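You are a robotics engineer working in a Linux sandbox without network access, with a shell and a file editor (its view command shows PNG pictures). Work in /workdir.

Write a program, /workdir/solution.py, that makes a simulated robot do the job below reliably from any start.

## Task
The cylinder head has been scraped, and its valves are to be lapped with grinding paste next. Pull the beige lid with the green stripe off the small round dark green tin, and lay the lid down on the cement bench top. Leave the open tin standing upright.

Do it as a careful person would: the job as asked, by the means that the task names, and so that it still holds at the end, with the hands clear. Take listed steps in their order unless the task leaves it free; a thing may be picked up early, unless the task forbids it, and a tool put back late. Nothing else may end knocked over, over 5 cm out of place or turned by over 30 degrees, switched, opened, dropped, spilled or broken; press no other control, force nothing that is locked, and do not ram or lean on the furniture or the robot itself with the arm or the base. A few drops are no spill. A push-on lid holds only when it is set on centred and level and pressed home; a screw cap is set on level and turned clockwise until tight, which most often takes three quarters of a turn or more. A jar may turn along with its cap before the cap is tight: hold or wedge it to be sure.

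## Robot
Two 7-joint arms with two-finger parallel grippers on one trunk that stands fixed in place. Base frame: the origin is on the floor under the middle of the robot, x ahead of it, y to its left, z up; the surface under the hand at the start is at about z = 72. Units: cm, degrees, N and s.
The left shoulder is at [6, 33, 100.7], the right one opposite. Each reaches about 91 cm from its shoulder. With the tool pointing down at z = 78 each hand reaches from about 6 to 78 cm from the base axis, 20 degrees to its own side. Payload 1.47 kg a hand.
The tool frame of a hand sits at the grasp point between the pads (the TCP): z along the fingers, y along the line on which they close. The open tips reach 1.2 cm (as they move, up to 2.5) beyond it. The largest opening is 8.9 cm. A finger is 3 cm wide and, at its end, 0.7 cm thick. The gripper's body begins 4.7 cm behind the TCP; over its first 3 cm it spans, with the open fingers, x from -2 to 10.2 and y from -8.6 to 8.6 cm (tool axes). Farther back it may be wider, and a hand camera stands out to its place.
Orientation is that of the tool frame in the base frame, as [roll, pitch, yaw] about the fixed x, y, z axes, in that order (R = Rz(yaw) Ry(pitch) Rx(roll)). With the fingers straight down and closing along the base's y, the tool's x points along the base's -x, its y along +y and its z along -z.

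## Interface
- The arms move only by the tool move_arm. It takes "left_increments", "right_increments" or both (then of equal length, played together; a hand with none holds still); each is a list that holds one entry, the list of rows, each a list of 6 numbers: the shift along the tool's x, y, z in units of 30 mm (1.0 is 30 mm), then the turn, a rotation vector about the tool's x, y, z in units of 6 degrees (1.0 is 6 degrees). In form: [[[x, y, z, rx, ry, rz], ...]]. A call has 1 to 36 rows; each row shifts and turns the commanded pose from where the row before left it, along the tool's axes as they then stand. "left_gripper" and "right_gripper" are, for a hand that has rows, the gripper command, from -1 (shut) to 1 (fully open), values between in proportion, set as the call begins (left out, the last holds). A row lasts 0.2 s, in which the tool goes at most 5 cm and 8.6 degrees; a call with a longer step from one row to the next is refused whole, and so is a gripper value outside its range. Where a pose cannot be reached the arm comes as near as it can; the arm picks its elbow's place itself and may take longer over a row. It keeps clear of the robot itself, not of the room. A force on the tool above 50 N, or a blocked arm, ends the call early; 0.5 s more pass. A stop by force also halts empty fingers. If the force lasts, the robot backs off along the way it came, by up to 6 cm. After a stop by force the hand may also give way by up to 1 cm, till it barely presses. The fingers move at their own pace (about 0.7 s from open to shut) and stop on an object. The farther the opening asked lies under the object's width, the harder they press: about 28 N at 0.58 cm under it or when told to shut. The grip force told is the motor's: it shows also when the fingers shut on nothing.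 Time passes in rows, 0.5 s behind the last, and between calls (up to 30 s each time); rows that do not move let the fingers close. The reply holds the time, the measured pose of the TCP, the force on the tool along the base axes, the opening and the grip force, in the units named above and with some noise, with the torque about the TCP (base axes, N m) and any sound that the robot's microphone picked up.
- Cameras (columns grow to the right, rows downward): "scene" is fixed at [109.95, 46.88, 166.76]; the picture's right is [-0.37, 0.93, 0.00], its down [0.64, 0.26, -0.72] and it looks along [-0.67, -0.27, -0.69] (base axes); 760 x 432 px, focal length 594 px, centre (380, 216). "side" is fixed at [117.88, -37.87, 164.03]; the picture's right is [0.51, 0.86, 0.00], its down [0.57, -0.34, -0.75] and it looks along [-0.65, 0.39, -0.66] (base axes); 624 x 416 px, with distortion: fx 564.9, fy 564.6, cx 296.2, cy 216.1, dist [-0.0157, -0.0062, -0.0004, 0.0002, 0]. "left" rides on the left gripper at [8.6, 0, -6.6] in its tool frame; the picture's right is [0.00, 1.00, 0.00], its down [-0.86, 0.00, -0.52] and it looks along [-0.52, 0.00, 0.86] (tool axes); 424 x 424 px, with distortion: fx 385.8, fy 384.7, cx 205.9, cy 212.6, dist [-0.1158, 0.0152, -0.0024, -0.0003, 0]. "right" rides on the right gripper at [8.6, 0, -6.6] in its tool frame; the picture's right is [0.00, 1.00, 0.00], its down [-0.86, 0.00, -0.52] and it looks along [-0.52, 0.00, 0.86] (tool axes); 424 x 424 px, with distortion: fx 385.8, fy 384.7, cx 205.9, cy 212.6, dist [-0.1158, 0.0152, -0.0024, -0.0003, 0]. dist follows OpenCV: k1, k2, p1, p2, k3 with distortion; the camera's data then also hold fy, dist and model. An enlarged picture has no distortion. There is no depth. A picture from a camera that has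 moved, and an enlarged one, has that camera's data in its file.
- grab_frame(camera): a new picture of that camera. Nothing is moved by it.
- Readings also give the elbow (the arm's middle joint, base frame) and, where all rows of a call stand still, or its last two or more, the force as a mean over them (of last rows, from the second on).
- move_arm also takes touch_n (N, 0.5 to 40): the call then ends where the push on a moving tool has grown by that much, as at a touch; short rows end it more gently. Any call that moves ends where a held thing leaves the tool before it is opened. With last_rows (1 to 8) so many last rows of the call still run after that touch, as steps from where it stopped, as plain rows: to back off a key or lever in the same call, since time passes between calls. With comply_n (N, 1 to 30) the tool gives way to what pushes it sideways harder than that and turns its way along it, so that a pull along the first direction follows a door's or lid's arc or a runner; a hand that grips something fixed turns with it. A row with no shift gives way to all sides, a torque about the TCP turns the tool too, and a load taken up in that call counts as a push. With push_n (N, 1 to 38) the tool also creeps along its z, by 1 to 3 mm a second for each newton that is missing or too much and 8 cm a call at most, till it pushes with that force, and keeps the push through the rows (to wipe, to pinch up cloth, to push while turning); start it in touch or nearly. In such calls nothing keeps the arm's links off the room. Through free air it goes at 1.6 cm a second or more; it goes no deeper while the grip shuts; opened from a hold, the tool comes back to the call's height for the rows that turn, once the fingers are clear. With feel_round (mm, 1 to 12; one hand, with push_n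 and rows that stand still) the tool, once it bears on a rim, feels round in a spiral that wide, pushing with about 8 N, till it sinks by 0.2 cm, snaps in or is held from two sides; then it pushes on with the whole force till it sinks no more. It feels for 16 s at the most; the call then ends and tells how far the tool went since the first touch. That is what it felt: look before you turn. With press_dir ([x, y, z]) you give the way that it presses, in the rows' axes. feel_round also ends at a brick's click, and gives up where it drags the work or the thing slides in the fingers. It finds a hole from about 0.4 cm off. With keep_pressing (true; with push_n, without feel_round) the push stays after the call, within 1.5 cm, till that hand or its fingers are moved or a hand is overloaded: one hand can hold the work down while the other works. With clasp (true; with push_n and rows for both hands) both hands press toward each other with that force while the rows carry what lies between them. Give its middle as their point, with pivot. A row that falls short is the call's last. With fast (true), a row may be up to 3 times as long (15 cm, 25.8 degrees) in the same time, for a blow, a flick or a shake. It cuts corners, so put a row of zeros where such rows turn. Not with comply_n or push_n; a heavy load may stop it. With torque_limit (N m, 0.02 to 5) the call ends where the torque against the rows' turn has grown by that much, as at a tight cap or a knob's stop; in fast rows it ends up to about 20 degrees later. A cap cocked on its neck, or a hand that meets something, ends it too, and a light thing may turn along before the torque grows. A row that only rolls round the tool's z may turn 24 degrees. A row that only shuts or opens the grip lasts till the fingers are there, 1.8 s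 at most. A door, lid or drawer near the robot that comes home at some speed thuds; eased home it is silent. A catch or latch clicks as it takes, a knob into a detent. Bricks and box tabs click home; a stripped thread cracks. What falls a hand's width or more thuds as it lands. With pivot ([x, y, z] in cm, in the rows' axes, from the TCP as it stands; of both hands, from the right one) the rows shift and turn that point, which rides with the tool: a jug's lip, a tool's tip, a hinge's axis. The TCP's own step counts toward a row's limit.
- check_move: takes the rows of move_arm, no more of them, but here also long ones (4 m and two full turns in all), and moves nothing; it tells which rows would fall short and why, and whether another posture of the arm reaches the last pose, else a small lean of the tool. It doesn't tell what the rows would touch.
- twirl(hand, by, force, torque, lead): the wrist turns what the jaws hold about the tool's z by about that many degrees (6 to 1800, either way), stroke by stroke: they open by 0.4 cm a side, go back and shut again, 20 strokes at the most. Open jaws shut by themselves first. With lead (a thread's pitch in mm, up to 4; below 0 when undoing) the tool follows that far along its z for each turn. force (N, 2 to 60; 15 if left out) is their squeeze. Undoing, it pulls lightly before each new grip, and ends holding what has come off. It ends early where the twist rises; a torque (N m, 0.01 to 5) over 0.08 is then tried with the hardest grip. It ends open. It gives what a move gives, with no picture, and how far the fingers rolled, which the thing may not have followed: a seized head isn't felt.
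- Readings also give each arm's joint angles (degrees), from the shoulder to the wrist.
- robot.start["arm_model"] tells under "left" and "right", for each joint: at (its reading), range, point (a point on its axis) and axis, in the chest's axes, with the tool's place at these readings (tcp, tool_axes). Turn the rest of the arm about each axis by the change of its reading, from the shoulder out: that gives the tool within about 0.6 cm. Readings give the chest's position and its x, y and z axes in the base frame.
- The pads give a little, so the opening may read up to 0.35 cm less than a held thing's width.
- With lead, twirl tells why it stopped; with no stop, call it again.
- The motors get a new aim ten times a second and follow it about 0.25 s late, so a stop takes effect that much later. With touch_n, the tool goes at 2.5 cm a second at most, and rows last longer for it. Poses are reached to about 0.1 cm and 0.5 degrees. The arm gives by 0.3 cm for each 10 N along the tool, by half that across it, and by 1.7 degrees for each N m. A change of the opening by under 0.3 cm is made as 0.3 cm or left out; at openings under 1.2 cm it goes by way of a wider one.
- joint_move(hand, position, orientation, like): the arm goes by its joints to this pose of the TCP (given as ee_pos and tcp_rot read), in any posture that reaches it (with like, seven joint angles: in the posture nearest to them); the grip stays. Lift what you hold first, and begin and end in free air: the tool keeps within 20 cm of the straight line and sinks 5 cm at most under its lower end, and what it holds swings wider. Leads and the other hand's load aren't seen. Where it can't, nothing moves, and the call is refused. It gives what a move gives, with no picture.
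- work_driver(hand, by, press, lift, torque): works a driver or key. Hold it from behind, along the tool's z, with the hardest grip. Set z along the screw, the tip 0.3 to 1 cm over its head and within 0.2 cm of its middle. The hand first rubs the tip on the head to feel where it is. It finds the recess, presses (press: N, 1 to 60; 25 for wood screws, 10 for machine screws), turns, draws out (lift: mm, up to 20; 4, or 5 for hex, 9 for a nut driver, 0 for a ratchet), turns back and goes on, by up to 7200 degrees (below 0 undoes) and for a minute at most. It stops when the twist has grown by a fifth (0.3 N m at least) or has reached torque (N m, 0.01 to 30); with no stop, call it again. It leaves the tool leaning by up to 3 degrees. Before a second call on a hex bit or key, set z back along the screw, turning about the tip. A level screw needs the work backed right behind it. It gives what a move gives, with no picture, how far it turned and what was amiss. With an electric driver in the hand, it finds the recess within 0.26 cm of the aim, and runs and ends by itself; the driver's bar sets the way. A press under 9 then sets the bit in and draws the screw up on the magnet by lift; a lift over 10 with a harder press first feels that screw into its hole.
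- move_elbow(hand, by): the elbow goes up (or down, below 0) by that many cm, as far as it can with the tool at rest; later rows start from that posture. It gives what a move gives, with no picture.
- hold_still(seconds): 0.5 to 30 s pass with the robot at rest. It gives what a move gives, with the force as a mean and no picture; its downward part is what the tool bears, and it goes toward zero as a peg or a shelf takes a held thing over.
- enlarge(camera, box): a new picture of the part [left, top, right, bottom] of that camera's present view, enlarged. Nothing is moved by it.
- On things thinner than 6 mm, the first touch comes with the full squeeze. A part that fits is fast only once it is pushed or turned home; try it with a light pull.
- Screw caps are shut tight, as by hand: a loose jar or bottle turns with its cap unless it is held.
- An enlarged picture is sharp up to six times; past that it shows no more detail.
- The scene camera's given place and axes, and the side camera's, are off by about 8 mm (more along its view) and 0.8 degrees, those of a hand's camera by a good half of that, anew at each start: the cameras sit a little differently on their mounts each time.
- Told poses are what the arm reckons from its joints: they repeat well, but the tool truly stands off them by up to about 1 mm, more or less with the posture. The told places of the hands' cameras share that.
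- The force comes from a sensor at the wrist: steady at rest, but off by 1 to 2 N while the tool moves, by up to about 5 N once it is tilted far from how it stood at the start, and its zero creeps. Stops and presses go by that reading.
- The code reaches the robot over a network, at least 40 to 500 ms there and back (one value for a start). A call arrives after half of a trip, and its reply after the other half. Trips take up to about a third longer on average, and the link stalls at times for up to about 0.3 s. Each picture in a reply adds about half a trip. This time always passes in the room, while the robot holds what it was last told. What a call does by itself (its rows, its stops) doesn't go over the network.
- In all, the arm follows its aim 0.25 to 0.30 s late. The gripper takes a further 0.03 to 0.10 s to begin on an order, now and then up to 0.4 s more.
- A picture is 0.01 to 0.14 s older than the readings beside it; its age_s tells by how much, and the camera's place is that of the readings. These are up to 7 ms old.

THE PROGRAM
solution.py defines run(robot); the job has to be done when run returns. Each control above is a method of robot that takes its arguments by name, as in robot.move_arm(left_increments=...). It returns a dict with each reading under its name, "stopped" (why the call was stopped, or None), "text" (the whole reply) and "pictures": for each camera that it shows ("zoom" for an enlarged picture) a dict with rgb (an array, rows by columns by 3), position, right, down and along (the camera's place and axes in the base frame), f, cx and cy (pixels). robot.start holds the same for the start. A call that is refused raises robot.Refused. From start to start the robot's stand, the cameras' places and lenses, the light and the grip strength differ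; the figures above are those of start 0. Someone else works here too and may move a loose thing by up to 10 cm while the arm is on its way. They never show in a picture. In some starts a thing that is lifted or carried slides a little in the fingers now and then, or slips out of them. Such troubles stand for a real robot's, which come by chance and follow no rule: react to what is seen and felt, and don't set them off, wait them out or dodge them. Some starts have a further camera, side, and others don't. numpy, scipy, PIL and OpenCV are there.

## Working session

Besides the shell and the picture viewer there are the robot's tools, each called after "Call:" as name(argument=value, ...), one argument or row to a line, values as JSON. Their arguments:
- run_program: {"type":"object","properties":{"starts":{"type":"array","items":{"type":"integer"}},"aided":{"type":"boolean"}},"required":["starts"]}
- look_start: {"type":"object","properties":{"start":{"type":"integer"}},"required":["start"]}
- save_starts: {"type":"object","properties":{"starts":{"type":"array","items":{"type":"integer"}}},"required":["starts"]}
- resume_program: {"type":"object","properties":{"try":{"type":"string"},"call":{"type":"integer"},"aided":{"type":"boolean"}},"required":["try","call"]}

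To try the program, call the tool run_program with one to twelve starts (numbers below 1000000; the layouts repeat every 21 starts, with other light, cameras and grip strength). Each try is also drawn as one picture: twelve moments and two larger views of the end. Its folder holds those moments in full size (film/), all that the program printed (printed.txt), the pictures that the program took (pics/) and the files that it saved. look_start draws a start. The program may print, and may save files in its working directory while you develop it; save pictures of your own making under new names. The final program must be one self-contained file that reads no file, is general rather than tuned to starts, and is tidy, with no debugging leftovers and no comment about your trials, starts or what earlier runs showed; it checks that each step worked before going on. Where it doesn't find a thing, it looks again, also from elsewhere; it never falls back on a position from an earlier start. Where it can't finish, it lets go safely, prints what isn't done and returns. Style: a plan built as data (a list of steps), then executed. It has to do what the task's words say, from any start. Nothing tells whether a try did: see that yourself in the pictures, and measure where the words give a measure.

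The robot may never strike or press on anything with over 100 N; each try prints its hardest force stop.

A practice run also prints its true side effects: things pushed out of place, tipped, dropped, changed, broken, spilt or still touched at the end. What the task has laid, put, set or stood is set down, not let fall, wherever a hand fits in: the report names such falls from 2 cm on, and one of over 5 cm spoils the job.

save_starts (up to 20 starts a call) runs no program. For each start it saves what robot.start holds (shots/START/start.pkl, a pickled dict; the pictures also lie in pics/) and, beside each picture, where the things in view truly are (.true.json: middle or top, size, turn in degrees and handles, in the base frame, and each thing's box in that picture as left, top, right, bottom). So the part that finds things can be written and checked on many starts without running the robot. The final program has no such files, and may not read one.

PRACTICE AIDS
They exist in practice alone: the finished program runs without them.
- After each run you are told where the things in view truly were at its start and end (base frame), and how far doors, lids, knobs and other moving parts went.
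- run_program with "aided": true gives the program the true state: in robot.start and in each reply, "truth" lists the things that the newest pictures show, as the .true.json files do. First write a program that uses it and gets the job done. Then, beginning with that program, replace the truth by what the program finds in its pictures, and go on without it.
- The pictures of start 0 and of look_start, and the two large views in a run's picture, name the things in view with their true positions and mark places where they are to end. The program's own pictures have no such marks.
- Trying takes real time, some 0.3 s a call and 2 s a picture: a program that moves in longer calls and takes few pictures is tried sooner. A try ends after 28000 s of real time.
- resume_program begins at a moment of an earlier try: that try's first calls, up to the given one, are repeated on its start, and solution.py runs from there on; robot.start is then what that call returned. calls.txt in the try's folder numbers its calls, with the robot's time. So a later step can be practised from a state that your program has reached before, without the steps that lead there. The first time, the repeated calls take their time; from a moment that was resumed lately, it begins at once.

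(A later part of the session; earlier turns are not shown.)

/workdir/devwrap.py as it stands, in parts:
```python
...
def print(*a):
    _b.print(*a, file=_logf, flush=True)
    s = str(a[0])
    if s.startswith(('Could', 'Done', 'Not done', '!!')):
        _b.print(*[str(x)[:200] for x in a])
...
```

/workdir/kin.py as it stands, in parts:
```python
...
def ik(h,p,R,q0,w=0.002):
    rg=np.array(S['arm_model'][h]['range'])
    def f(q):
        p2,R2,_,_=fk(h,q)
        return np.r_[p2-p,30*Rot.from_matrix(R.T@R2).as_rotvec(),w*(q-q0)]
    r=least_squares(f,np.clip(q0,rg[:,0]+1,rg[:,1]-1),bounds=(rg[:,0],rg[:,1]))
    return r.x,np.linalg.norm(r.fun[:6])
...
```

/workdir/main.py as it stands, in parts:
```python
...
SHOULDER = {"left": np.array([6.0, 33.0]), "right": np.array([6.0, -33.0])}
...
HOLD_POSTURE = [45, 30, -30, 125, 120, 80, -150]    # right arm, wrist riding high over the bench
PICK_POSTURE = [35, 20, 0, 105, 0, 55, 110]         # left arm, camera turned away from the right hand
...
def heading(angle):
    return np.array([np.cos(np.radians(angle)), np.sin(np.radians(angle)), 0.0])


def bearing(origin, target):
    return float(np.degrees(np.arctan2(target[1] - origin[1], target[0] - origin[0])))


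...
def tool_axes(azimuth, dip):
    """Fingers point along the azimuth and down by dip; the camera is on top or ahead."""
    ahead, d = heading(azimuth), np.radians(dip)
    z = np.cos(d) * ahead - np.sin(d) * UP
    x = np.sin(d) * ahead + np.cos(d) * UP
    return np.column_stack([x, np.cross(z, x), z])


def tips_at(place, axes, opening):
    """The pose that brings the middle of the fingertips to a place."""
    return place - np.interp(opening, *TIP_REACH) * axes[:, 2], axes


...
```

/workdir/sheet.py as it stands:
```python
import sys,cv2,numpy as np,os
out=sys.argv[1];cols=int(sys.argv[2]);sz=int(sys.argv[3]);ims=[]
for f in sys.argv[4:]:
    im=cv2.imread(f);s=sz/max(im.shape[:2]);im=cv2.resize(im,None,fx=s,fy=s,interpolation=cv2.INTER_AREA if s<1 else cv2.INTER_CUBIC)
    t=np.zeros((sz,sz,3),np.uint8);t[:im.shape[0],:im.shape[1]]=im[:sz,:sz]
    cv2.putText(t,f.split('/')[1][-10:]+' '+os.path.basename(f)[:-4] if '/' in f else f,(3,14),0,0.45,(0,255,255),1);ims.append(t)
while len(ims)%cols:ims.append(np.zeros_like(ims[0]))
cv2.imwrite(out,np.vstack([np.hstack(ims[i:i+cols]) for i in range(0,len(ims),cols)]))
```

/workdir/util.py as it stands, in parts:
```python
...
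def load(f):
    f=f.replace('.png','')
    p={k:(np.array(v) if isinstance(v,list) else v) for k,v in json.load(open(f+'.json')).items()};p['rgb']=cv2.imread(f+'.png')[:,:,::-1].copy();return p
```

```bash
cd /workdir && sed -n '/!! tin now/,/== find the lid.*xx/p' runs/010_start22/log.txt | cut -c1-330 | grep -v 'see \|shifts' | awk 'NR<12 || (NR>30 && NR<75)' | cut -c1-260; echo; grep -m3 -B3 check runs/010_start25/log.txt | cut -c1-330; echo; grep -B2 'TRUE small' runs/010_start23/log.txt runs/010_start0/log.txt | cut -c1-200
```

```text
!! tin now [70.5  1.  74.9]
== find the lid
    #16 t23.1 l [62.73, 11.01, 100.44] [-179.9, 0.1, -179.9] F [0.2, -0.1, 0.0] w 8.83 0.2 [28, 28, -9, 74, 4, 78, -161]  
== bring the right hand to the tin's side
    #18 t27.3 r [65.41, -11.07, 89.34] [-179.6, -71.8, 69.9] F [-0.4, 0.7, 0.3] w 8.87 0.1 [33, 35, -35, 110, 107, 76, -134]  
    #20 t29.5 r [66.23, -11.4, 82.27] [179.0, -72.1, 70.9] F [-0.2, 0.3, 0.2] w 8.87 0.0 [29, 45, -31, 106, 112, 78, -141]  
== choose clear spots for the lid
   spots [[73.7, 9.3, 72.0], [69.9, 9.8, 72.0], [66.2, 8.6, 72.0]]
== match the hands' cameras
    #22 t31.2 l [65.07, 3.6, 91.19] [180.0, 0.0, -179.9] F [0.1, 0.1, -0.3] w 8.83 0.0 [30, 42, -6, 66, 4, 72, -156]  
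    #25 t39.1 l [65.06, 3.58, 91.32] [-179.9, 9.8, 69.9] F [-0.1, 0.0, 0.1] w 8.83 0.1 [18, 41, 8, 68, 5, 71, 93]  
      TRUE grinding paste tin [70.5, 1.1, 75.3] tilt 0 yaw -89.0
      TRUE paste tin lid [70.5, 1.1, 78.3] tilt 0 yaw -89.0
    #48 t68.0 l [70.65, 1.54, 80.9] [179.9, 10.1, 70.0] F [-1.1, -0.7, 1.9] w 5.39 27.3 [20, 66, 7, 41, 4, 72, 92]  
      TRUE grinding paste tin [70.4, 1.0, 76.2] tilt 1 yaw -89.0
      TRUE paste tin lid [70.4, 1.0, 79.2] tilt 1 yaw -89.0
    #49 t68.8 l [70.65, 1.61, 80.97] [179.9, 10.0, 70.0] F [0.0, -1.4, -0.1] w 5.39 27.4 [20, 66, 6, 41, 4, 72, 92]  
== lay the lid down
    #51 t70.0 l [70.69, 1.82, 81.02] [-180.0, 10.2, 69.8] F [0.2, -0.7, 0.1] w 5.39 27.3 [20, 66, 7, 41, 4, 73, 91] stopped in row 2 (left hand): the force on the tool changed by as much as was asked; the commanded pose now li 
      TRUE grinding paste tin [70.5, 1.3, 76.3] tilt 1 yaw -89.0
      TRUE paste tin lid [70.5, 1.3, 79.3] tilt 1 yaw -89.0
    #52 t70.8 l [70.73, 1.75, 80.92] [-179.8, 9.8, 70.6] F [-1.1, -0.4, 0.7] w 5.39 27.7 [20, 67, 6, 40, 4, 73, 92]  
    #54 t72.2 l [70.63, 2.29, 80.99] [-179.9, 10.0, 70.6] F [-1.0, -0.1, 0.6] w 5.39 27.8 [20, 65, 6, 44, 4, 71, 92] stopped in row 2 (left hand): the force on the tool changed by as much as was asked; the commanded pose now li 
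      TRUE grinding paste tin [70.4, 1.7, 76.3] tilt 1 yaw -88.0
      TRUE paste tin lid [70.4, 1.7, 79.3] tilt 1 yaw -87.0
    #55 t73.0 l [70.63, 2.29, 81.01] [-179.9, 10.0, 70.6] F [-1.0, 0.6, 0.7] w 5.39 27.4 [20, 65, 6, 44, 4, 71, 92]  
    #57 t74.3 l [70.38, 2.7, 80.97] [179.8, 10.1, 70.2] F [-0.5, 0.1, 0.5] w 5.39 27.8 [19, 62, 6, 48, 5, 69, 91] stopped in row 2 (left hand): the force on the tool changed by as much as was asked; the commanded pose now li 
      TRUE grinding paste tin [70.2, 2.1, 76.3] tilt 1 yaw -88.0
      TRUE paste tin lid [70.2, 2.1, 79.3] tilt 1 yaw -88.0
    #58 t75.1 l [70.39, 2.68, 80.97] [-180.0, 9.7, 70.2] F [-1.0, 0.1, 0.5] w 5.39 26.6 [20, 63, 6, 47, 4, 70, 91]  
    #60 t76.4 l [70.45, 2.91, 80.96] [-179.9, 9.9, 70.1] F [-0.1, 0.3, -0.5] w 5.39 27.3 [19, 63, 6, 47, 5, 70, 91] stopped in row 2 (left hand): the force on the tool changed by as much as was asked; the commanded pose now li 
      TRUE grinding paste tin [70.2, 2.3, 76.3] tilt 1 yaw -88.0
      TRUE paste tin lid [70.2, 2.3, 79.3] tilt 1 yaw -88.0
    #61 t77.2 l [70.46, 2.92, 80.96] [-179.9, 10.0, 70.1] F [-0.4, 0.4, 0.2] w 5.39 27.1 [19, 63, 6, 47, 5, 70, 91]  
    #63 t78.5 l [70.2, 3.35, 81.02] [179.7, 10.0, 70.1] F [0.2, 0.1, -0.2] w 5.39 26.4 [19, 60, 6, 51, 5, 68, 90] stopped in row 2 (left hand): the force on the tool changed by as much as was asked; the commanded pose now li 
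      TRUE grinding paste tin [69.9, 2.7, 76.3] tilt 1 yaw -88.0
      TRUE paste tin lid [70.0, 2.8, 79.3] tilt 1 yaw -87.0
    #64 t79.3 l [70.23, 3.29, 80.96] [-179.7, 9.7, 70.1] F [-0.8, 0.1, 0.4] w 5.39 26.8 [19, 62, 6, 49, 5, 70, 90]  
    #66 t80.7 l [70.13, 3.78, 80.95] [-179.8, 10.0, 69.9] F [-1.3, 0.1, 1.1] w 5.36 27.0 [18, 60, 6, 51, 5, 68, 90] stopped in row 2 (left hand): the force on the tool changed by as much as was asked; the commanded pose now li 
      TRUE grinding paste tin [69.8, 3.1, 76.2] tilt 1 yaw -88.0
      TRUE paste tin lid [69.9, 3.2, 79.2] tilt 1 yaw -87.0
    #67 t81.5 l [70.11, 3.81, 80.97] [-179.8, 10.0, 70.3] F [-1.1, 0.4, 0.6] w 5.36 27.0 [18, 60, 6, 52, 5, 68, 90]  
    #69 t82.8 l [69.79, 4.07, 80.92] [179.7, 9.8, 70.5] F [1.0, 0.1, -0.2] w 5.36 26.6 [18, 58, 6, 56, 5, 66, 90] stopped in row 2 (left hand): the force on the tool changed by as much as was asked; the commanded pose now li 
      TRUE grinding paste tin [69.6, 3.4, 76.2] tilt 1 yaw -87.0
      TRUE paste tin lid [69.6, 3.5, 79.2] tilt 1 yaw -86.0
    #70 t83.5 l [69.82, 3.97, 80.95] [179.9, 9.9, 70.2] F [1.4, 1.0, -0.7] w 5.36 26.9 [18, 59, 6, 54, 5, 67, 90]  
    check left hand would fall short: row 1, 2 (row 1: the arm is stretched; short by 4.9 cm and 0.0 degrees; no clear posture reaches the last pose from here; it does with the tool turned by [13.0, -27.0, 3.0] degrees about the base axes)
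    check left hand would fall short: row 1, 2 (row 1: the arm is stretched; short by 7.0 cm and 0.0 degrees; no clear posture reaches the last pose from here)
    check left hand would fall short: row 1, 2, 3 (row 1: the arm is stretched; short by 2.1 cm and 0.0 degrees; no clear posture reaches the last pose from here; it does with the tool turned by [-10.0, -28.0, 5.0] degrees about the base axes)
    check left hand would fall short: row 1, 2, 3 (row 1: the arm is stretched; short by 4.1 cm and 0.0 degrees; no clear posture reaches the last pose from here)
    check left hand would fall short: row 1, 2, 3 (row 1: the arm is stretched; short by 5.0 cm and 0.0 degrees; no clear posture reaches the last pose from here)
Could not lay the lid down: no free spot for the lid
    #76 t85.1 l [69.8, 3.96, 80.79] [179.9, 10.0, 70.0] F [0.8, 0.6, -0.2] w 5.36 26.9 [18, 59, 6, 55, 5, 67, 90] stopped in row 3 (left hand): the force on the tool changed by as much as was asked; the commanded pose now li 
    #77 t86.1 l [69.78, 3.97, 80.78] [-179.3, 9.8, 70.1] F [-0.4, 0.1, 0.0] w 6.67 0.2 [18, 60, 6, 53, 5, 68, 90]  
    #78 t87.6 l [69.74, 4.04, 92.08] [-179.4, 9.8, 70.1] F [-0.3, 0.0, 0.0] w 6.67 0.1 [19, 58, 6, 37, 5, 85, 92]  

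== feel the lid's height
   see left [68.54 -5.27 78.46] 0.76
   see right [68.53 -5.3  78.35] 0.73
    check left hand would fall short: row 1, 2 (row 1: the arm is stretched; short by 1.5 cm and 0.0 degrees; no clear posture reaches the last pose from here; it does with the tool turned by [-6.0, -13.0, 3.0] degrees about the base axes)
    check left hand would fall short: row 2, 3 (row 2: the arm is stretched; short by 1.2 cm and 1.0 degrees; no clear posture reaches the last pose from here; it does with the tool turned by [-6.0, -13.0, 5.0] degrees about the base axes)
    check left hand would fall short: row 3, 4 (row 3: the arm is stretched; short by 1.1 cm and 2.0 degrees; no clear posture reaches the last pose from here; it does with the tool turned by [-5.0, -12.0, 7.0] degrees about the base axes)

runs/010_start23/log.txt-   see right [51.08 -7.54 78.32] 0.73
runs/010_start23/log.txt-    #40 t57.5 r [50.91, -8.24, 74.72] [178.7, -71.7, 72.8] F [0.3, -0.7, 0.7] w 8.87 0.1 [39, 42, -31, 132, 121, 83, -160]  
runs/010_start23/log.txt:      TRUE small exhaust valve [46.5, -16.0, 72.7] tilt 83 yaw 110.0
--
runs/010_start0/log.txt-   see right [50.9  -8.87 78.33] 0.66
runs/010_start0/log.txt-    #40 t56.6 r [50.61, -9.57, 74.67] [179.3, -71.8, 71.5] F [-0.4, 0.0, 0.5] w 8.87 0.2 [35, 40, -28, 133, 119, 82, -162]  
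runs/010_start0/log.txt:      TRUE small exhaust valve [41.9, -17.8, 72.7] tilt 83 yaw -84.0
```

```bash
cd /workdir && sed -n '/== feel/,/== lay/p' runs/010_start22/log.txt | head -42 | cut -c1-200; python sheet.py s.png 3 420 $(ls runs/010_start22/film/* | sed -n '4,6p')  $(ls runs/010_start23/film/* | sed -n '7,9p') 
```

```text
== feel the lid's height
   see left [70.56  1.25 78.74] 0.78
   see right [70.55  1.22 78.62] 0.73
    #31 t43.4 l [70.78, 1.64, 84.21] [-180.0, 10.2, 70.6] F [-0.1, 0.0, 0.6] w 2.01 0.1 [20, 66, 7, 36, 4, 78, 93]  
   see right [70.55  1.34 78.52] 0.5
    #33 t47.1 l [70.74, 1.67, 81.1] [-179.9, 10.2, 70.6] F [-0.2, 0.4, 0.8] w 2.01 0.0 [20, 66, 7, 40, 4, 73, 92] stopped in row 13 (left hand): the force on the tool changed by as much as was asked; 
    #34 t48.5 l [70.69, 1.75, 87.79] [179.7, 10.0, 70.1] F [-0.3, 0.0, 0.5] w 2.01 0.0 [21, 67, 7, 28, 4, 84, 93]  
   shifts [-0.73  0.17  1.09  0.51 -0.28  0.11]
   height 78.32071620780363
== hold the tin
   see right [70.55  1.25 78.31] 0.62
    #36 t52.7 r [68.1, -5.62, 76.92] [179.0, -72.1, 70.9] F [0.2, 0.3, 0.1] w 8.87 0.1 [30, 55, -26, 97, 118, 73, -142]  
   see right [70.51  1.21 78.34] 0.63
    #38 t55.2 r [69.03, -2.57, 75.81] [-179.7, -71.8, 70.1] F [0.0, 0.0, 0.3] w 8.87 0.0 [31, 58, -24, 91, 120, 70, -140]  
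   see right [70.46  1.19 78.38] 0.64
    #40 t57.6 r [70.24, 0.47, 74.7] [-179.7, -71.8, 70.1] F [0.4, 0.2, 0.2] w 8.87 0.1 [33, 63, -24, 85, 122, 68, -137]  
    #41 t59.4 r [70.23, 0.51, 74.72] [-179.5, -72.0, 69.6] F [-0.1, -0.1, -0.1] w 4.96 27.0 [33, 63, -24, 85, 122, 68, -138]  
   see right [70.37  1.31 78.39] 0.64
   tin [70.50141014  1.26267697 72.02071621]
== grip the lid
    #43 t60.9 l [70.66, 1.62, 82.64] [179.9, 10.0, 70.1] F [0.0, -0.2, 0.5] w 6.85 0.1 [20, 65, 7, 40, 4, 74, 92]  
    #44 t62.9 l [70.63, 1.6, 79.54] [179.9, 10.0, 70.0] F [-0.1, 0.0, 0.2] w 6.85 0.0 [20, 67, 7, 42, 4, 71, 92]  
    #45 t64.5 l [70.62, 1.61, 79.55] [180.0, 10.0, 70.1] F [0.0, 0.1, 0.4] w 5.39 28.3 [20, 67, 7, 42, 4, 71, 92]  
== pull the lid off
    #46 t65.5 l [70.61, 1.6, 79.72] [180.0, 9.9, 70.1] F [1.4, 0.4, -4.0] w 5.39 27.9 [20, 67, 6, 42, 4, 71, 92]  
      TRUE paste tin lid [70.4, 1.1, 78.1] tilt 0 yaw -89.0
    #47 t66.5 l [70.66, 1.63, 80.0] [179.9, 9.8, 70.1] F [2.2, 0.7, -7.5] w 5.39 28.1 [20, 66, 6, 42, 4, 71, 92]  
      TRUE grinding paste tin [70.5, 1.1, 75.3] tilt 0 yaw -89.0
      TRUE paste tin lid [70.5, 1.1, 78.3] tilt 0 yaw -89.0
    #48 t68.0 l [70.65, 1.54, 80.9] [179.9, 10.1, 70.0] F [-1.1, -0.7, 1.9] w 5.39 27.3 [20, 66, 7, 41, 4, 72, 92]  
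      TRUE grinding paste tin [70.4, 1.0, 76.2] tilt 1 yaw -89.0
      TRUE paste tin lid [70.4, 1.0, 79.2] tilt 1 yaw -89.0
    #49 t68.8 l [70.65, 1.61, 80.97] [179.9, 10.0, 70.0] F [0.0, -1.4, -0.1] w 5.39 27.4 [20, 66, 6, 41, 4, 72, 92]  
== lay the lid down
== feel the lid's height
   see left [69.59  2.64 78.43] 0.74
   see right [69.59  2.65 78.32] 0.73
    #108 t135.2 l [69.84, 3.03, 84.38] [179.7, 9.8, 71.3] F [-0.5, 0.2, -0.1] w 1.95 0.0 [19, 58, 6, 51, 5, 71, 92]  
   see right [69.59  2.72 78.26] 0.5
    #110 t139.0 l [69.84, 3.04, 81.1] [179.8, 9.8, 71.3] F [-0.5, 0.3, 0.7] w 1.95 0.4 [19, 59, 6, 53, 5, 67, 92] stopped in row 14 (left hand): the force on the tool changed by as much as was asked; 
    #111 t140.2 l [69.62, 3.15, 87.63] [-179.9, 10.1, 71.4] F [-0.3, 0.1, -0.5] w 1.95 0.0 [19, 56, 6, 48, 5, 75, 93]  
   shifts [-0.73  0.16  1.09  0.51 -0.28  0.1 ]
```

View /workdir/s.png

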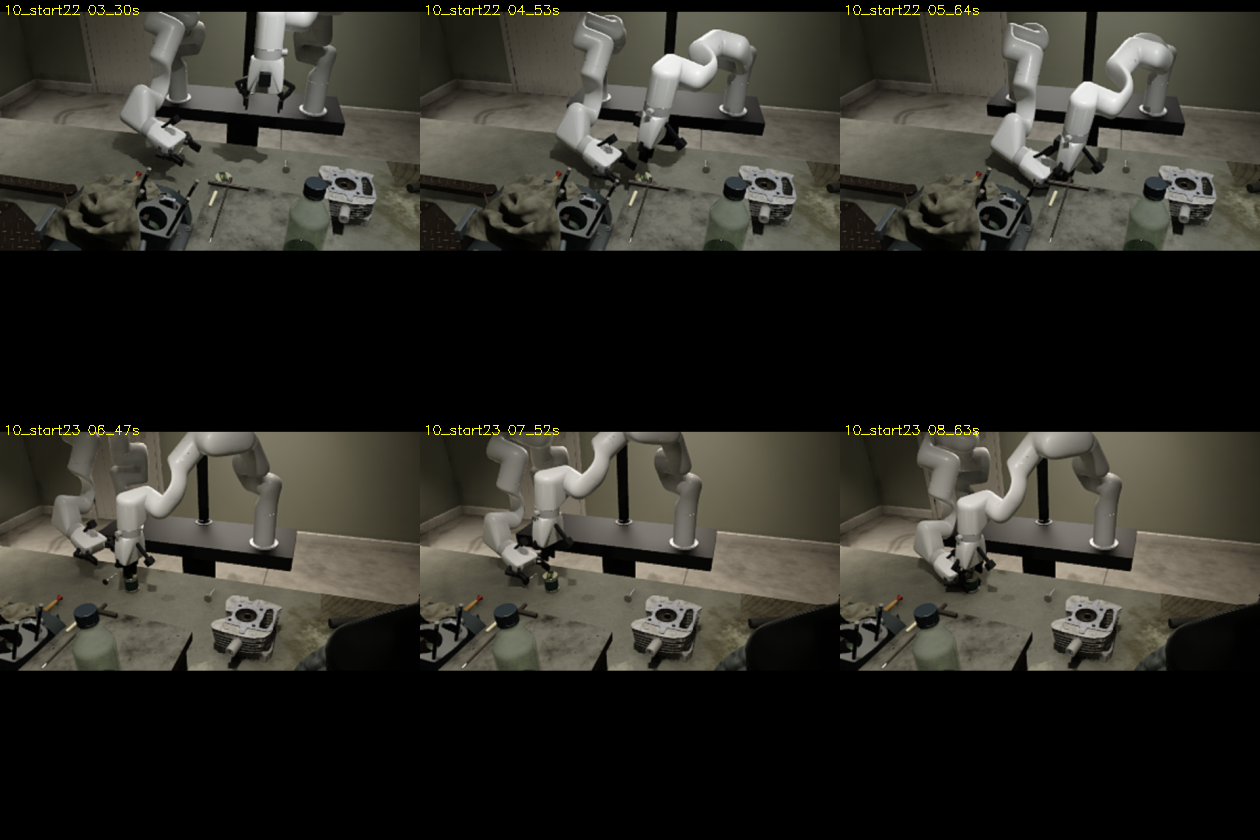

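```bash
cd /workdir && cat > t9.py <<'EOF'
from kin import *
from main import tool_axes,tips_at,heading,bearing,SHOULDER,HOLD_POSTURE,PICK_POSTURE
np.set_printoptions(precision=0,suppress=True,linewidth=200)
for x,y in [(41,1),(44,-6),(44,8),(51,-9),(51,11),(61,-9),(65,-8),(68,-6),(70,-3),(71,1),(68,8),(61,11),(56,1)]:
    o=f'{x},{y} b+42={bearing(SHOULDER["right"],(x,y))+42:.0f}: '
    for az in (70,80,88,96):
        q,e=ik('right',np.array([x,y,75.1])-0.7*heading(az),tool_axes(az,21),np.array(HOLD_POSTURE,float))
        q2,e2=ik('right',np.array([x,y,82.3])-13*heading(az),tool_axes(az,21),q)
        o+=f'| {az} R e{max(e,e2):.1f} j6 {q[5]:.0f} j7 {min(q[6],q2[6]):.0f} L'
        for lean in(13,22,30):
            ax=tool_axes(az,90+lean)
            q,e=ik('left',tips_at(np.array([x,y,77.4]),ax,5.3)[0],ax,np.array(PICK_POSTURE,float));o+=f' {q[3]:.0f}' if e<0.1 else f' -{e:.1f}'
    print(o)
EOF
python t9.py; grep -h -i "heard" -r runs/00[3-5]*/printed.txt | head -3; python -c "
import pickle;s=pickle.load(open('shots/0/start.pkl','rb'));print(list(s))"
```

```text
41,1 b+42=86: | 70 R e0.0 j6 72 j7 -166 L 131 132 132| 80 R e0.0 j6 75 j7 -164 L 133 135 135| 88 R e0.0 j6 78 j7 -162 L 135 137 138| 96 R e0.0 j6 82 j7 -161 L 136 139 139
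44,-6 b+42=77: | 70 R e0.0 j6 78 j7 -165 L 116 118 119| 80 R e0.0 j6 82 j7 -164 L 118 122 123| 88 R e0.0 j6 85 j7 -163 L 120 124 126| 96 R e0.0 j6 88 j7 -162 L 121 127 128
44,8 b+42=89: | 70 R e0.0 j6 64 j7 -163 L 133 133 131| 80 R e0.0 j6 69 j7 -158 L 135 136 135| 88 R e0.0 j6 73 j7 -156 L 137 138 138| 96 R e0.0 j6 77 j7 -154 L 138 140 141
51,-9 b+42=70: | 70 R e0.0 j6 80 j7 -159 L 97 100 101| 80 R e0.0 j6 85 j7 -158 L 99 104 106| 88 R e0.0 j6 89 j7 -157 L 101 107 110| 96 R e0.0 j6 93 j7 -157 L 103 110 113
51,11 b+42=86: | 70 R e0.0 j6 60 j7 -156 L 121 120 118| 80 R e0.0 j6 66 j7 -151 L 124 124 123| 88 R e0.0 j6 71 j7 -148 L 126 127 127| 96 R e0.0 j6 77 j7 -146 L 127 129 130
61,-9 b+42=66: | 70 R e0.0 j6 79 j7 -149 L 67 71 72| 80 R e0.0 j6 85 j7 -147 L 72 77 81| 88 R e0.0 j6 91 j7 -146 L 75 82 86| 96 R e0.0 j6 96 j7 -145 L 77 86 91
65,-8 b+42=65: | 70 R e0.0 j6 77 j7 -145 L 51 55 57| 80 R e0.0 j6 84 j7 -143 L 57 64 68| 88 R e0.0 j6 90 j7 -141 L 62 70 75| 96 R e0.0 j6 96 j7 -139 L 65 75 81
68,-6 b+42=66: | 70 R e0.0 j6 75 j7 -142 L 32 39 41| 80 R e0.0 j6 82 j7 -139 L 45 54 58| 88 R e0.0 j6 88 j7 -136 L 52 61 67| 96 R e0.0 j6 95 j7 -133 L 56 67 74
70,-3 b+42=67: | 70 R e0.0 j6 71 j7 -139 L -0.2 26 27| 80 R e0.0 j6 79 j7 -136 L 41 49 53| 88 R e0.0 j6 86 j7 -132 L 48 58 63| 96 R e0.0 j6 92 j7 -128 L 53 64 71
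71,1 b+42=70: | 70 R e0.0 j6 67 j7 -137 L 35 36 33| 80 R e0.0 j6 76 j7 -133 L 47 52 55| 88 R e0.0 j6 82 j7 -130 L 53 61 65| 96 R e0.0 j6 89 j7 -124 L 58 67 72
68,8 b+42=75: | 70 R e0.0 j6 61 j7 -139 L 70 69 66| 80 R e0.0 j6 69 j7 -135 L 75 76 76| 88 R e0.0 j6 76 j7 -131 L 78 81 83| 96 R e0.0 j6 83 j7 -127 L 81 86 89
61,11 b+42=81: | 70 R e0.0 j6 59 j7 -146 L 97 95 93| 80 R e0.0 j6 67 j7 -141 L 100 100 100| 88 R e0.0 j6 73 j7 -138 L 102 104 104| 96 R e0.0 j6 80 j7 -135 L 104 107 109
56,1 b+42=76: | 70 R e0.0 j6 70 j7 -152 L 100 101 100| 80 R e0.0 j6 76 j7 -149 L 103 105 106| 88 R e0.0 j6 81 j7 -147 L 105 108 110| 96 R e0.0 j6 87 j7 -146 L 107 111 114
['stopped', 'text', 't', 'left_ee_pos', 'left_tcp_rot', 'left_contact_force', 'left_wrist_torque', 'left_width', 'left_gripper_force', 'left_joint angles', 'left_elbow', 'right_ee_pos', 'right_tcp_rot', 'right_contact_force', 'right_wrist_torque', 'right_width', 'right_gripper_force', 'right_joint angles', 'right_elbow', 'chest position', 'chest axes', 'pictures', 'arm_model']
```

```bash
cd /workdir && sed -n '/^Could not lay/,/== choose/p' runs/010_start22/log.txt | cut -c1-170; for d in runs/008_* runs/010_*; do echo $d $(grep -A6 '== match' $d/log.txt | grep '#' | head -2 | sed 's/.*#[0-9]* \(t[0-9.]*\).*\(\[[-0-9, ]*\]\) *$/\1 \2/' | tr '\n' ' ') R $(grep -A1 '== bring' $d/log.txt | grep '#' | head -1 | sed 's/.*#[0-9]* \(t[0-9.]*\).*\(\[[-0-9, ]*\]\) *$/\1 \2/'); done
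```

```text
Could not lay the lid down: no free spot for the lid
    #76 t85.1 l [69.8, 3.96, 80.79] [179.9, 10.0, 70.0] F [0.8, 0.6, -0.2] w 5.36 26.9 [18, 59, 6, 55, 5, 67, 90] stopped in row 3 (left hand): the force on the tool chan
    #77 t86.1 l [69.78, 3.97, 80.78] [-179.3, 9.8, 70.1] F [-0.4, 0.1, 0.0] w 6.67 0.2 [18, 60, 6, 53, 5, 68, 90]  
    #78 t87.6 l [69.74, 4.04, 92.08] [-179.4, 9.8, 70.1] F [-0.3, 0.0, 0.0] w 6.67 0.1 [19, 58, 6, 37, 5, 85, 92]  
    #79 t88.6 l [69.74, 4.04, 92.08] [-179.4, 9.8, 70.1] F [-0.3, 0.1, 0.0] w 8.87 0.1 [19, 58, 6, 37, 5, 85, 92]  
    #80 t90.0 r [69.39, 2.76, 74.4] [-180.0, -70.4, 71.2] F [0.1, 0.3, -0.2] w 4.96 28.3 [34, 62, -23, 84, 122, 65, -137] stopped in row 4 (right hand): the force on the 
      TRUE grinding paste tin [69.6, 3.3, 76.0] tilt 2 yaw -87.0
      TRUE paste tin lid [69.6, 3.4, 79.0] tilt 2 yaw -87.0
    #81 t91.2 r [69.39, 2.74, 74.49] [179.5, -70.9, 71.7] F [0.2, 0.1, 1.2] w 8.83 0.0 [34, 62, -23, 84, 122, 65, -137]  
      TRUE grinding paste tin [69.6, 2.4, 74.9] tilt 0 yaw -88.0
      TRUE paste tin lid [69.6, 2.4, 77.9] tilt 0 yaw -87.0
    #82 t93.2 r [66.96, -4.42, 77.07] [179.4, -71.0, 71.8] F [0.0, 0.4, 0.3] w 8.83 0.1 [31, 53, -25, 98, 117, 72, -142]  
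    #83 t94.5 r [66.99, -4.37, 87.06] [179.5, -71.0, 71.7] F [0.0, 0.1, 0.0] w 8.83 0.1 [35, 40, -29, 103, 111, 70, -134]  
    #84 t98.1 r [53.77, -23.88, 98.21] [180.0, 0.1, 179.8] F [0.1, 0.1, -0.1] w 8.83 0.0 [-68, 27, 90, 110, -28, 72, -148]  
    #85 t103.6 l [43.51, 15.87, 100.33] [179.9, -0.1, -179.7] F [-0.3, 0.1, 0.2] w 8.87 0.0 [38, -12, -12, 124, -3, 69, -153]  
== staged event
== find the lid
    #86 t105.8 l [62.47, 10.82, 100.25] [179.9, -0.1, 180.0] F [-0.6, 0.0, -0.4] w 8.87 0.0 [31, 28, -13, 75, 6, 78, -162]  
   see left [69.61  2.78 78.18] 0.72
== bring the right hand to the tin's side
Could not bring the right hand to the tin's side: it found no way there; nothing moved
    #88 t107.4 l [62.47, 10.85, 100.28] [-180.0, 0.0, 180.0] F [-0.4, 0.0, -0.1] w 8.87 0.0 [31, 27, -13, 75, 6, 78, -162]  
    #89 t108.2 l [62.47, 10.85, 100.28] [-180.0, 0.0, 180.0] F [-0.4, 0.1, -0.2] w 8.87 0.0 [31, 27, -13, 75, 6, 78, -162]  
    #90 t109.0 l [62.47, 10.85, 100.28] [-180.0, 0.0, 180.0] F [-0.4, 0.0, 0.0] w 8.87 0.1 [31, 27, -13, 75, 6, 78, -162]  
    #91 t109.8 r [53.76, -23.86, 98.22] [180.0, 0.1, 179.8] F [-0.1, -0.1, 0.0] w 8.83 0.1 [-68, 27, 90, 110, -28, 72, -148]  
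    #92 t111.6 l [43.49, 15.83, 100.28] [-180.0, 0.0, -179.8] F [-0.3, -0.1, 0.1] w 8.87 0.0 [35, -12, -10, 124, -2, 68, -153]  
== staged event
== find the lid
    #93 t113.6 l [61.67, 10.95, 100.36] [-180.0, -0.3, 179.8] F [-0.2, 0.0, 0.0] w 8.87 0.1 [32, 26, -15, 77, 6, 78, -162]  
   see left [69.58  2.81 78.17] 0.74
== bring the right hand to the tin's side
    #95 t117.8 r [65.48, -9.46, 89.38] [179.5, -72.0, 71.9] F [0.2, 0.0, 0.1] w 8.83 0.0 [34, 36, -35, 109, 107, 76, -134]  
   see right [69.59  2.64 78.31] 0.73
    #97 t120.2 r [65.41, -9.64, 82.24] [-179.4, -71.9, 70.9] F [0.1, 0.6, 0.2] w 8.83 0.0 [30, 45, -31, 107, 112, 78, -140]  
== choose clear spots for the lid
runs/008_start12 t10.4 [41, 27, -11, 90, 5, 64, -151] t17.2 [29, 24, 0, 94, 11, 59, 99] R t6.9 [39, 19, -40, 133, 99, 77, -145]
runs/008_start13 t12.6 [37, 37, -10, 75, 6, 69, -154] t19.7 [23, 35, 6, 78, 7, 65, 98] R t8.1 [37, 24, -38, 126, 102, 77, -142]
runs/008_start14 t14.6 [40, 26, -10, 92, 5, 63, -152] t22.6 [29, 24, -1, 96, 12, 58, 99] R t9.4 [39, 18, -39, 134, 98, 76, -145]
runs/008_start15 t12.1 [37, 36, -10, 76, 6, 69, -153] t19.9 [22, 34, 6, 80, 7, 64, 98] R t7.5 [37, 24, -38, 127, 102, 77, -142]
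runs/008_start16 t11.9 [41, 27, -10, 90, 5, 64, -150] t19.1 [27, 24, 4, 95, 10, 58, 102] R t7.3 [39, 19, -38, 133, 99, 76, -145]
runs/008_start17 t10.4 [26, 29, 9, 87, -5, 65, -144] t17.3 [24, 26, 7, 92, 7, 59, 104] R t6.8 [40, 20, -40, 132, 99, 77, -144]
runs/008_start18 t15.6 [40, 27, -9, 90, 5, 64, -150] t23.9 [26, 25, 4, 94, 9, 58, 102] R t9.8 [39, 19, -39, 132, 99, 77, -145]
runs/008_start19 t10.9 [40, 27, -9, 89, 5, 64, -150] t18.0 [26, 25, 4, 94, 9, 58, 102] R t7.2 [39, 19, -39, 133, 99, 77, -145]
runs/008_start20 t11.6 [40, 27, -10, 90, 5, 63, -150] t18.6 [25, 25, 5, 94, 9, 58, 101] R t7.4 [40, 20, -40, 132, 99, 77, -144]
runs/008_start21 t10.3 [42, 19, -9, 102, 4, 59, -148] t17.1 [29, 16, 3, 107, 11, 54, 105] R t6.5 [43, 13, -43, 140, 95, 76, -148]
runs/008_start5 t12.2 [40, 27, -10, 89, 5, 64, -151] t20.2 [25, 25, 5, 94, 9, 58, 101] R t7.5 [39, 19, -39, 133, 99, 77, -145]
runs/008_start8 t12.1 [166, -47, -112, 88, -44, 76, -121] t18.9 [26, 24, 5, 95, 9, 58, 102] R t8.2 [39, 19, -39, 133, 99, 76, -145]
runs/010_start0 t30.8 [49, 32, -7, 82, 4, 66, -139] t38.7 [38, 29, 3, 88, 9, 60, 107] R t25.2 [36, 5, -50, 148, 87, 76, -150]
runs/010_start22 t31.2 [30, 42, -6, 66, 4, 72, -156] t39.1 [18, 41, 8, 68, 5, 71, 93] R t27.3 [33, 35, -35, 110, 107, 76, -134]
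runs/010_start23 t31.5 [47, 28, -7, 88, 4, 64, -141] t39.0 [35, 26, 4, 93, 9, 58, 106] R t26.2 [40, 7, -53, 147, 89, 77, -150]
runs/010_start24 t38.7 [48, 4, -5, 121, 0, 54, -138] t47.9 [46, 1, -6, 127, 11, 47, 119] R t32.5 [20, 1, -20, 151, 84, 73, -150]
runs/010_start25 t38.7 [36, 42, -6, 66, 4, 72, -150] t46.8 [26, 40, 4, 69, 8, 70, 92] R t30.6 [31, 30, -39, 119, 106, 78, -138]
runs/010_start27 t40.9 [-19, 20, 49, 108, -18, 60, -142] t50.5 [22, 12, 0, 112, 12, 54, 99] R t34.1 [52, 26, -42, 125, 104, 79, -141]
runs/010_start28 t31.9 [25, 42, -5, 66, 3, 73, -160] t39.5 [14, 41, 7, 69, 5, 70, 93] R t27.6 [37, 36, -32, 108, 107, 75, -134]
runs/010_start33 t32.4 [143, -26, -106, 114, -29, 62, -131] t39.8 [37, 7, -12, 119, 14, 51, 103] R t28.1 [45, 18, -34, 132, 99, 75, -145]
```

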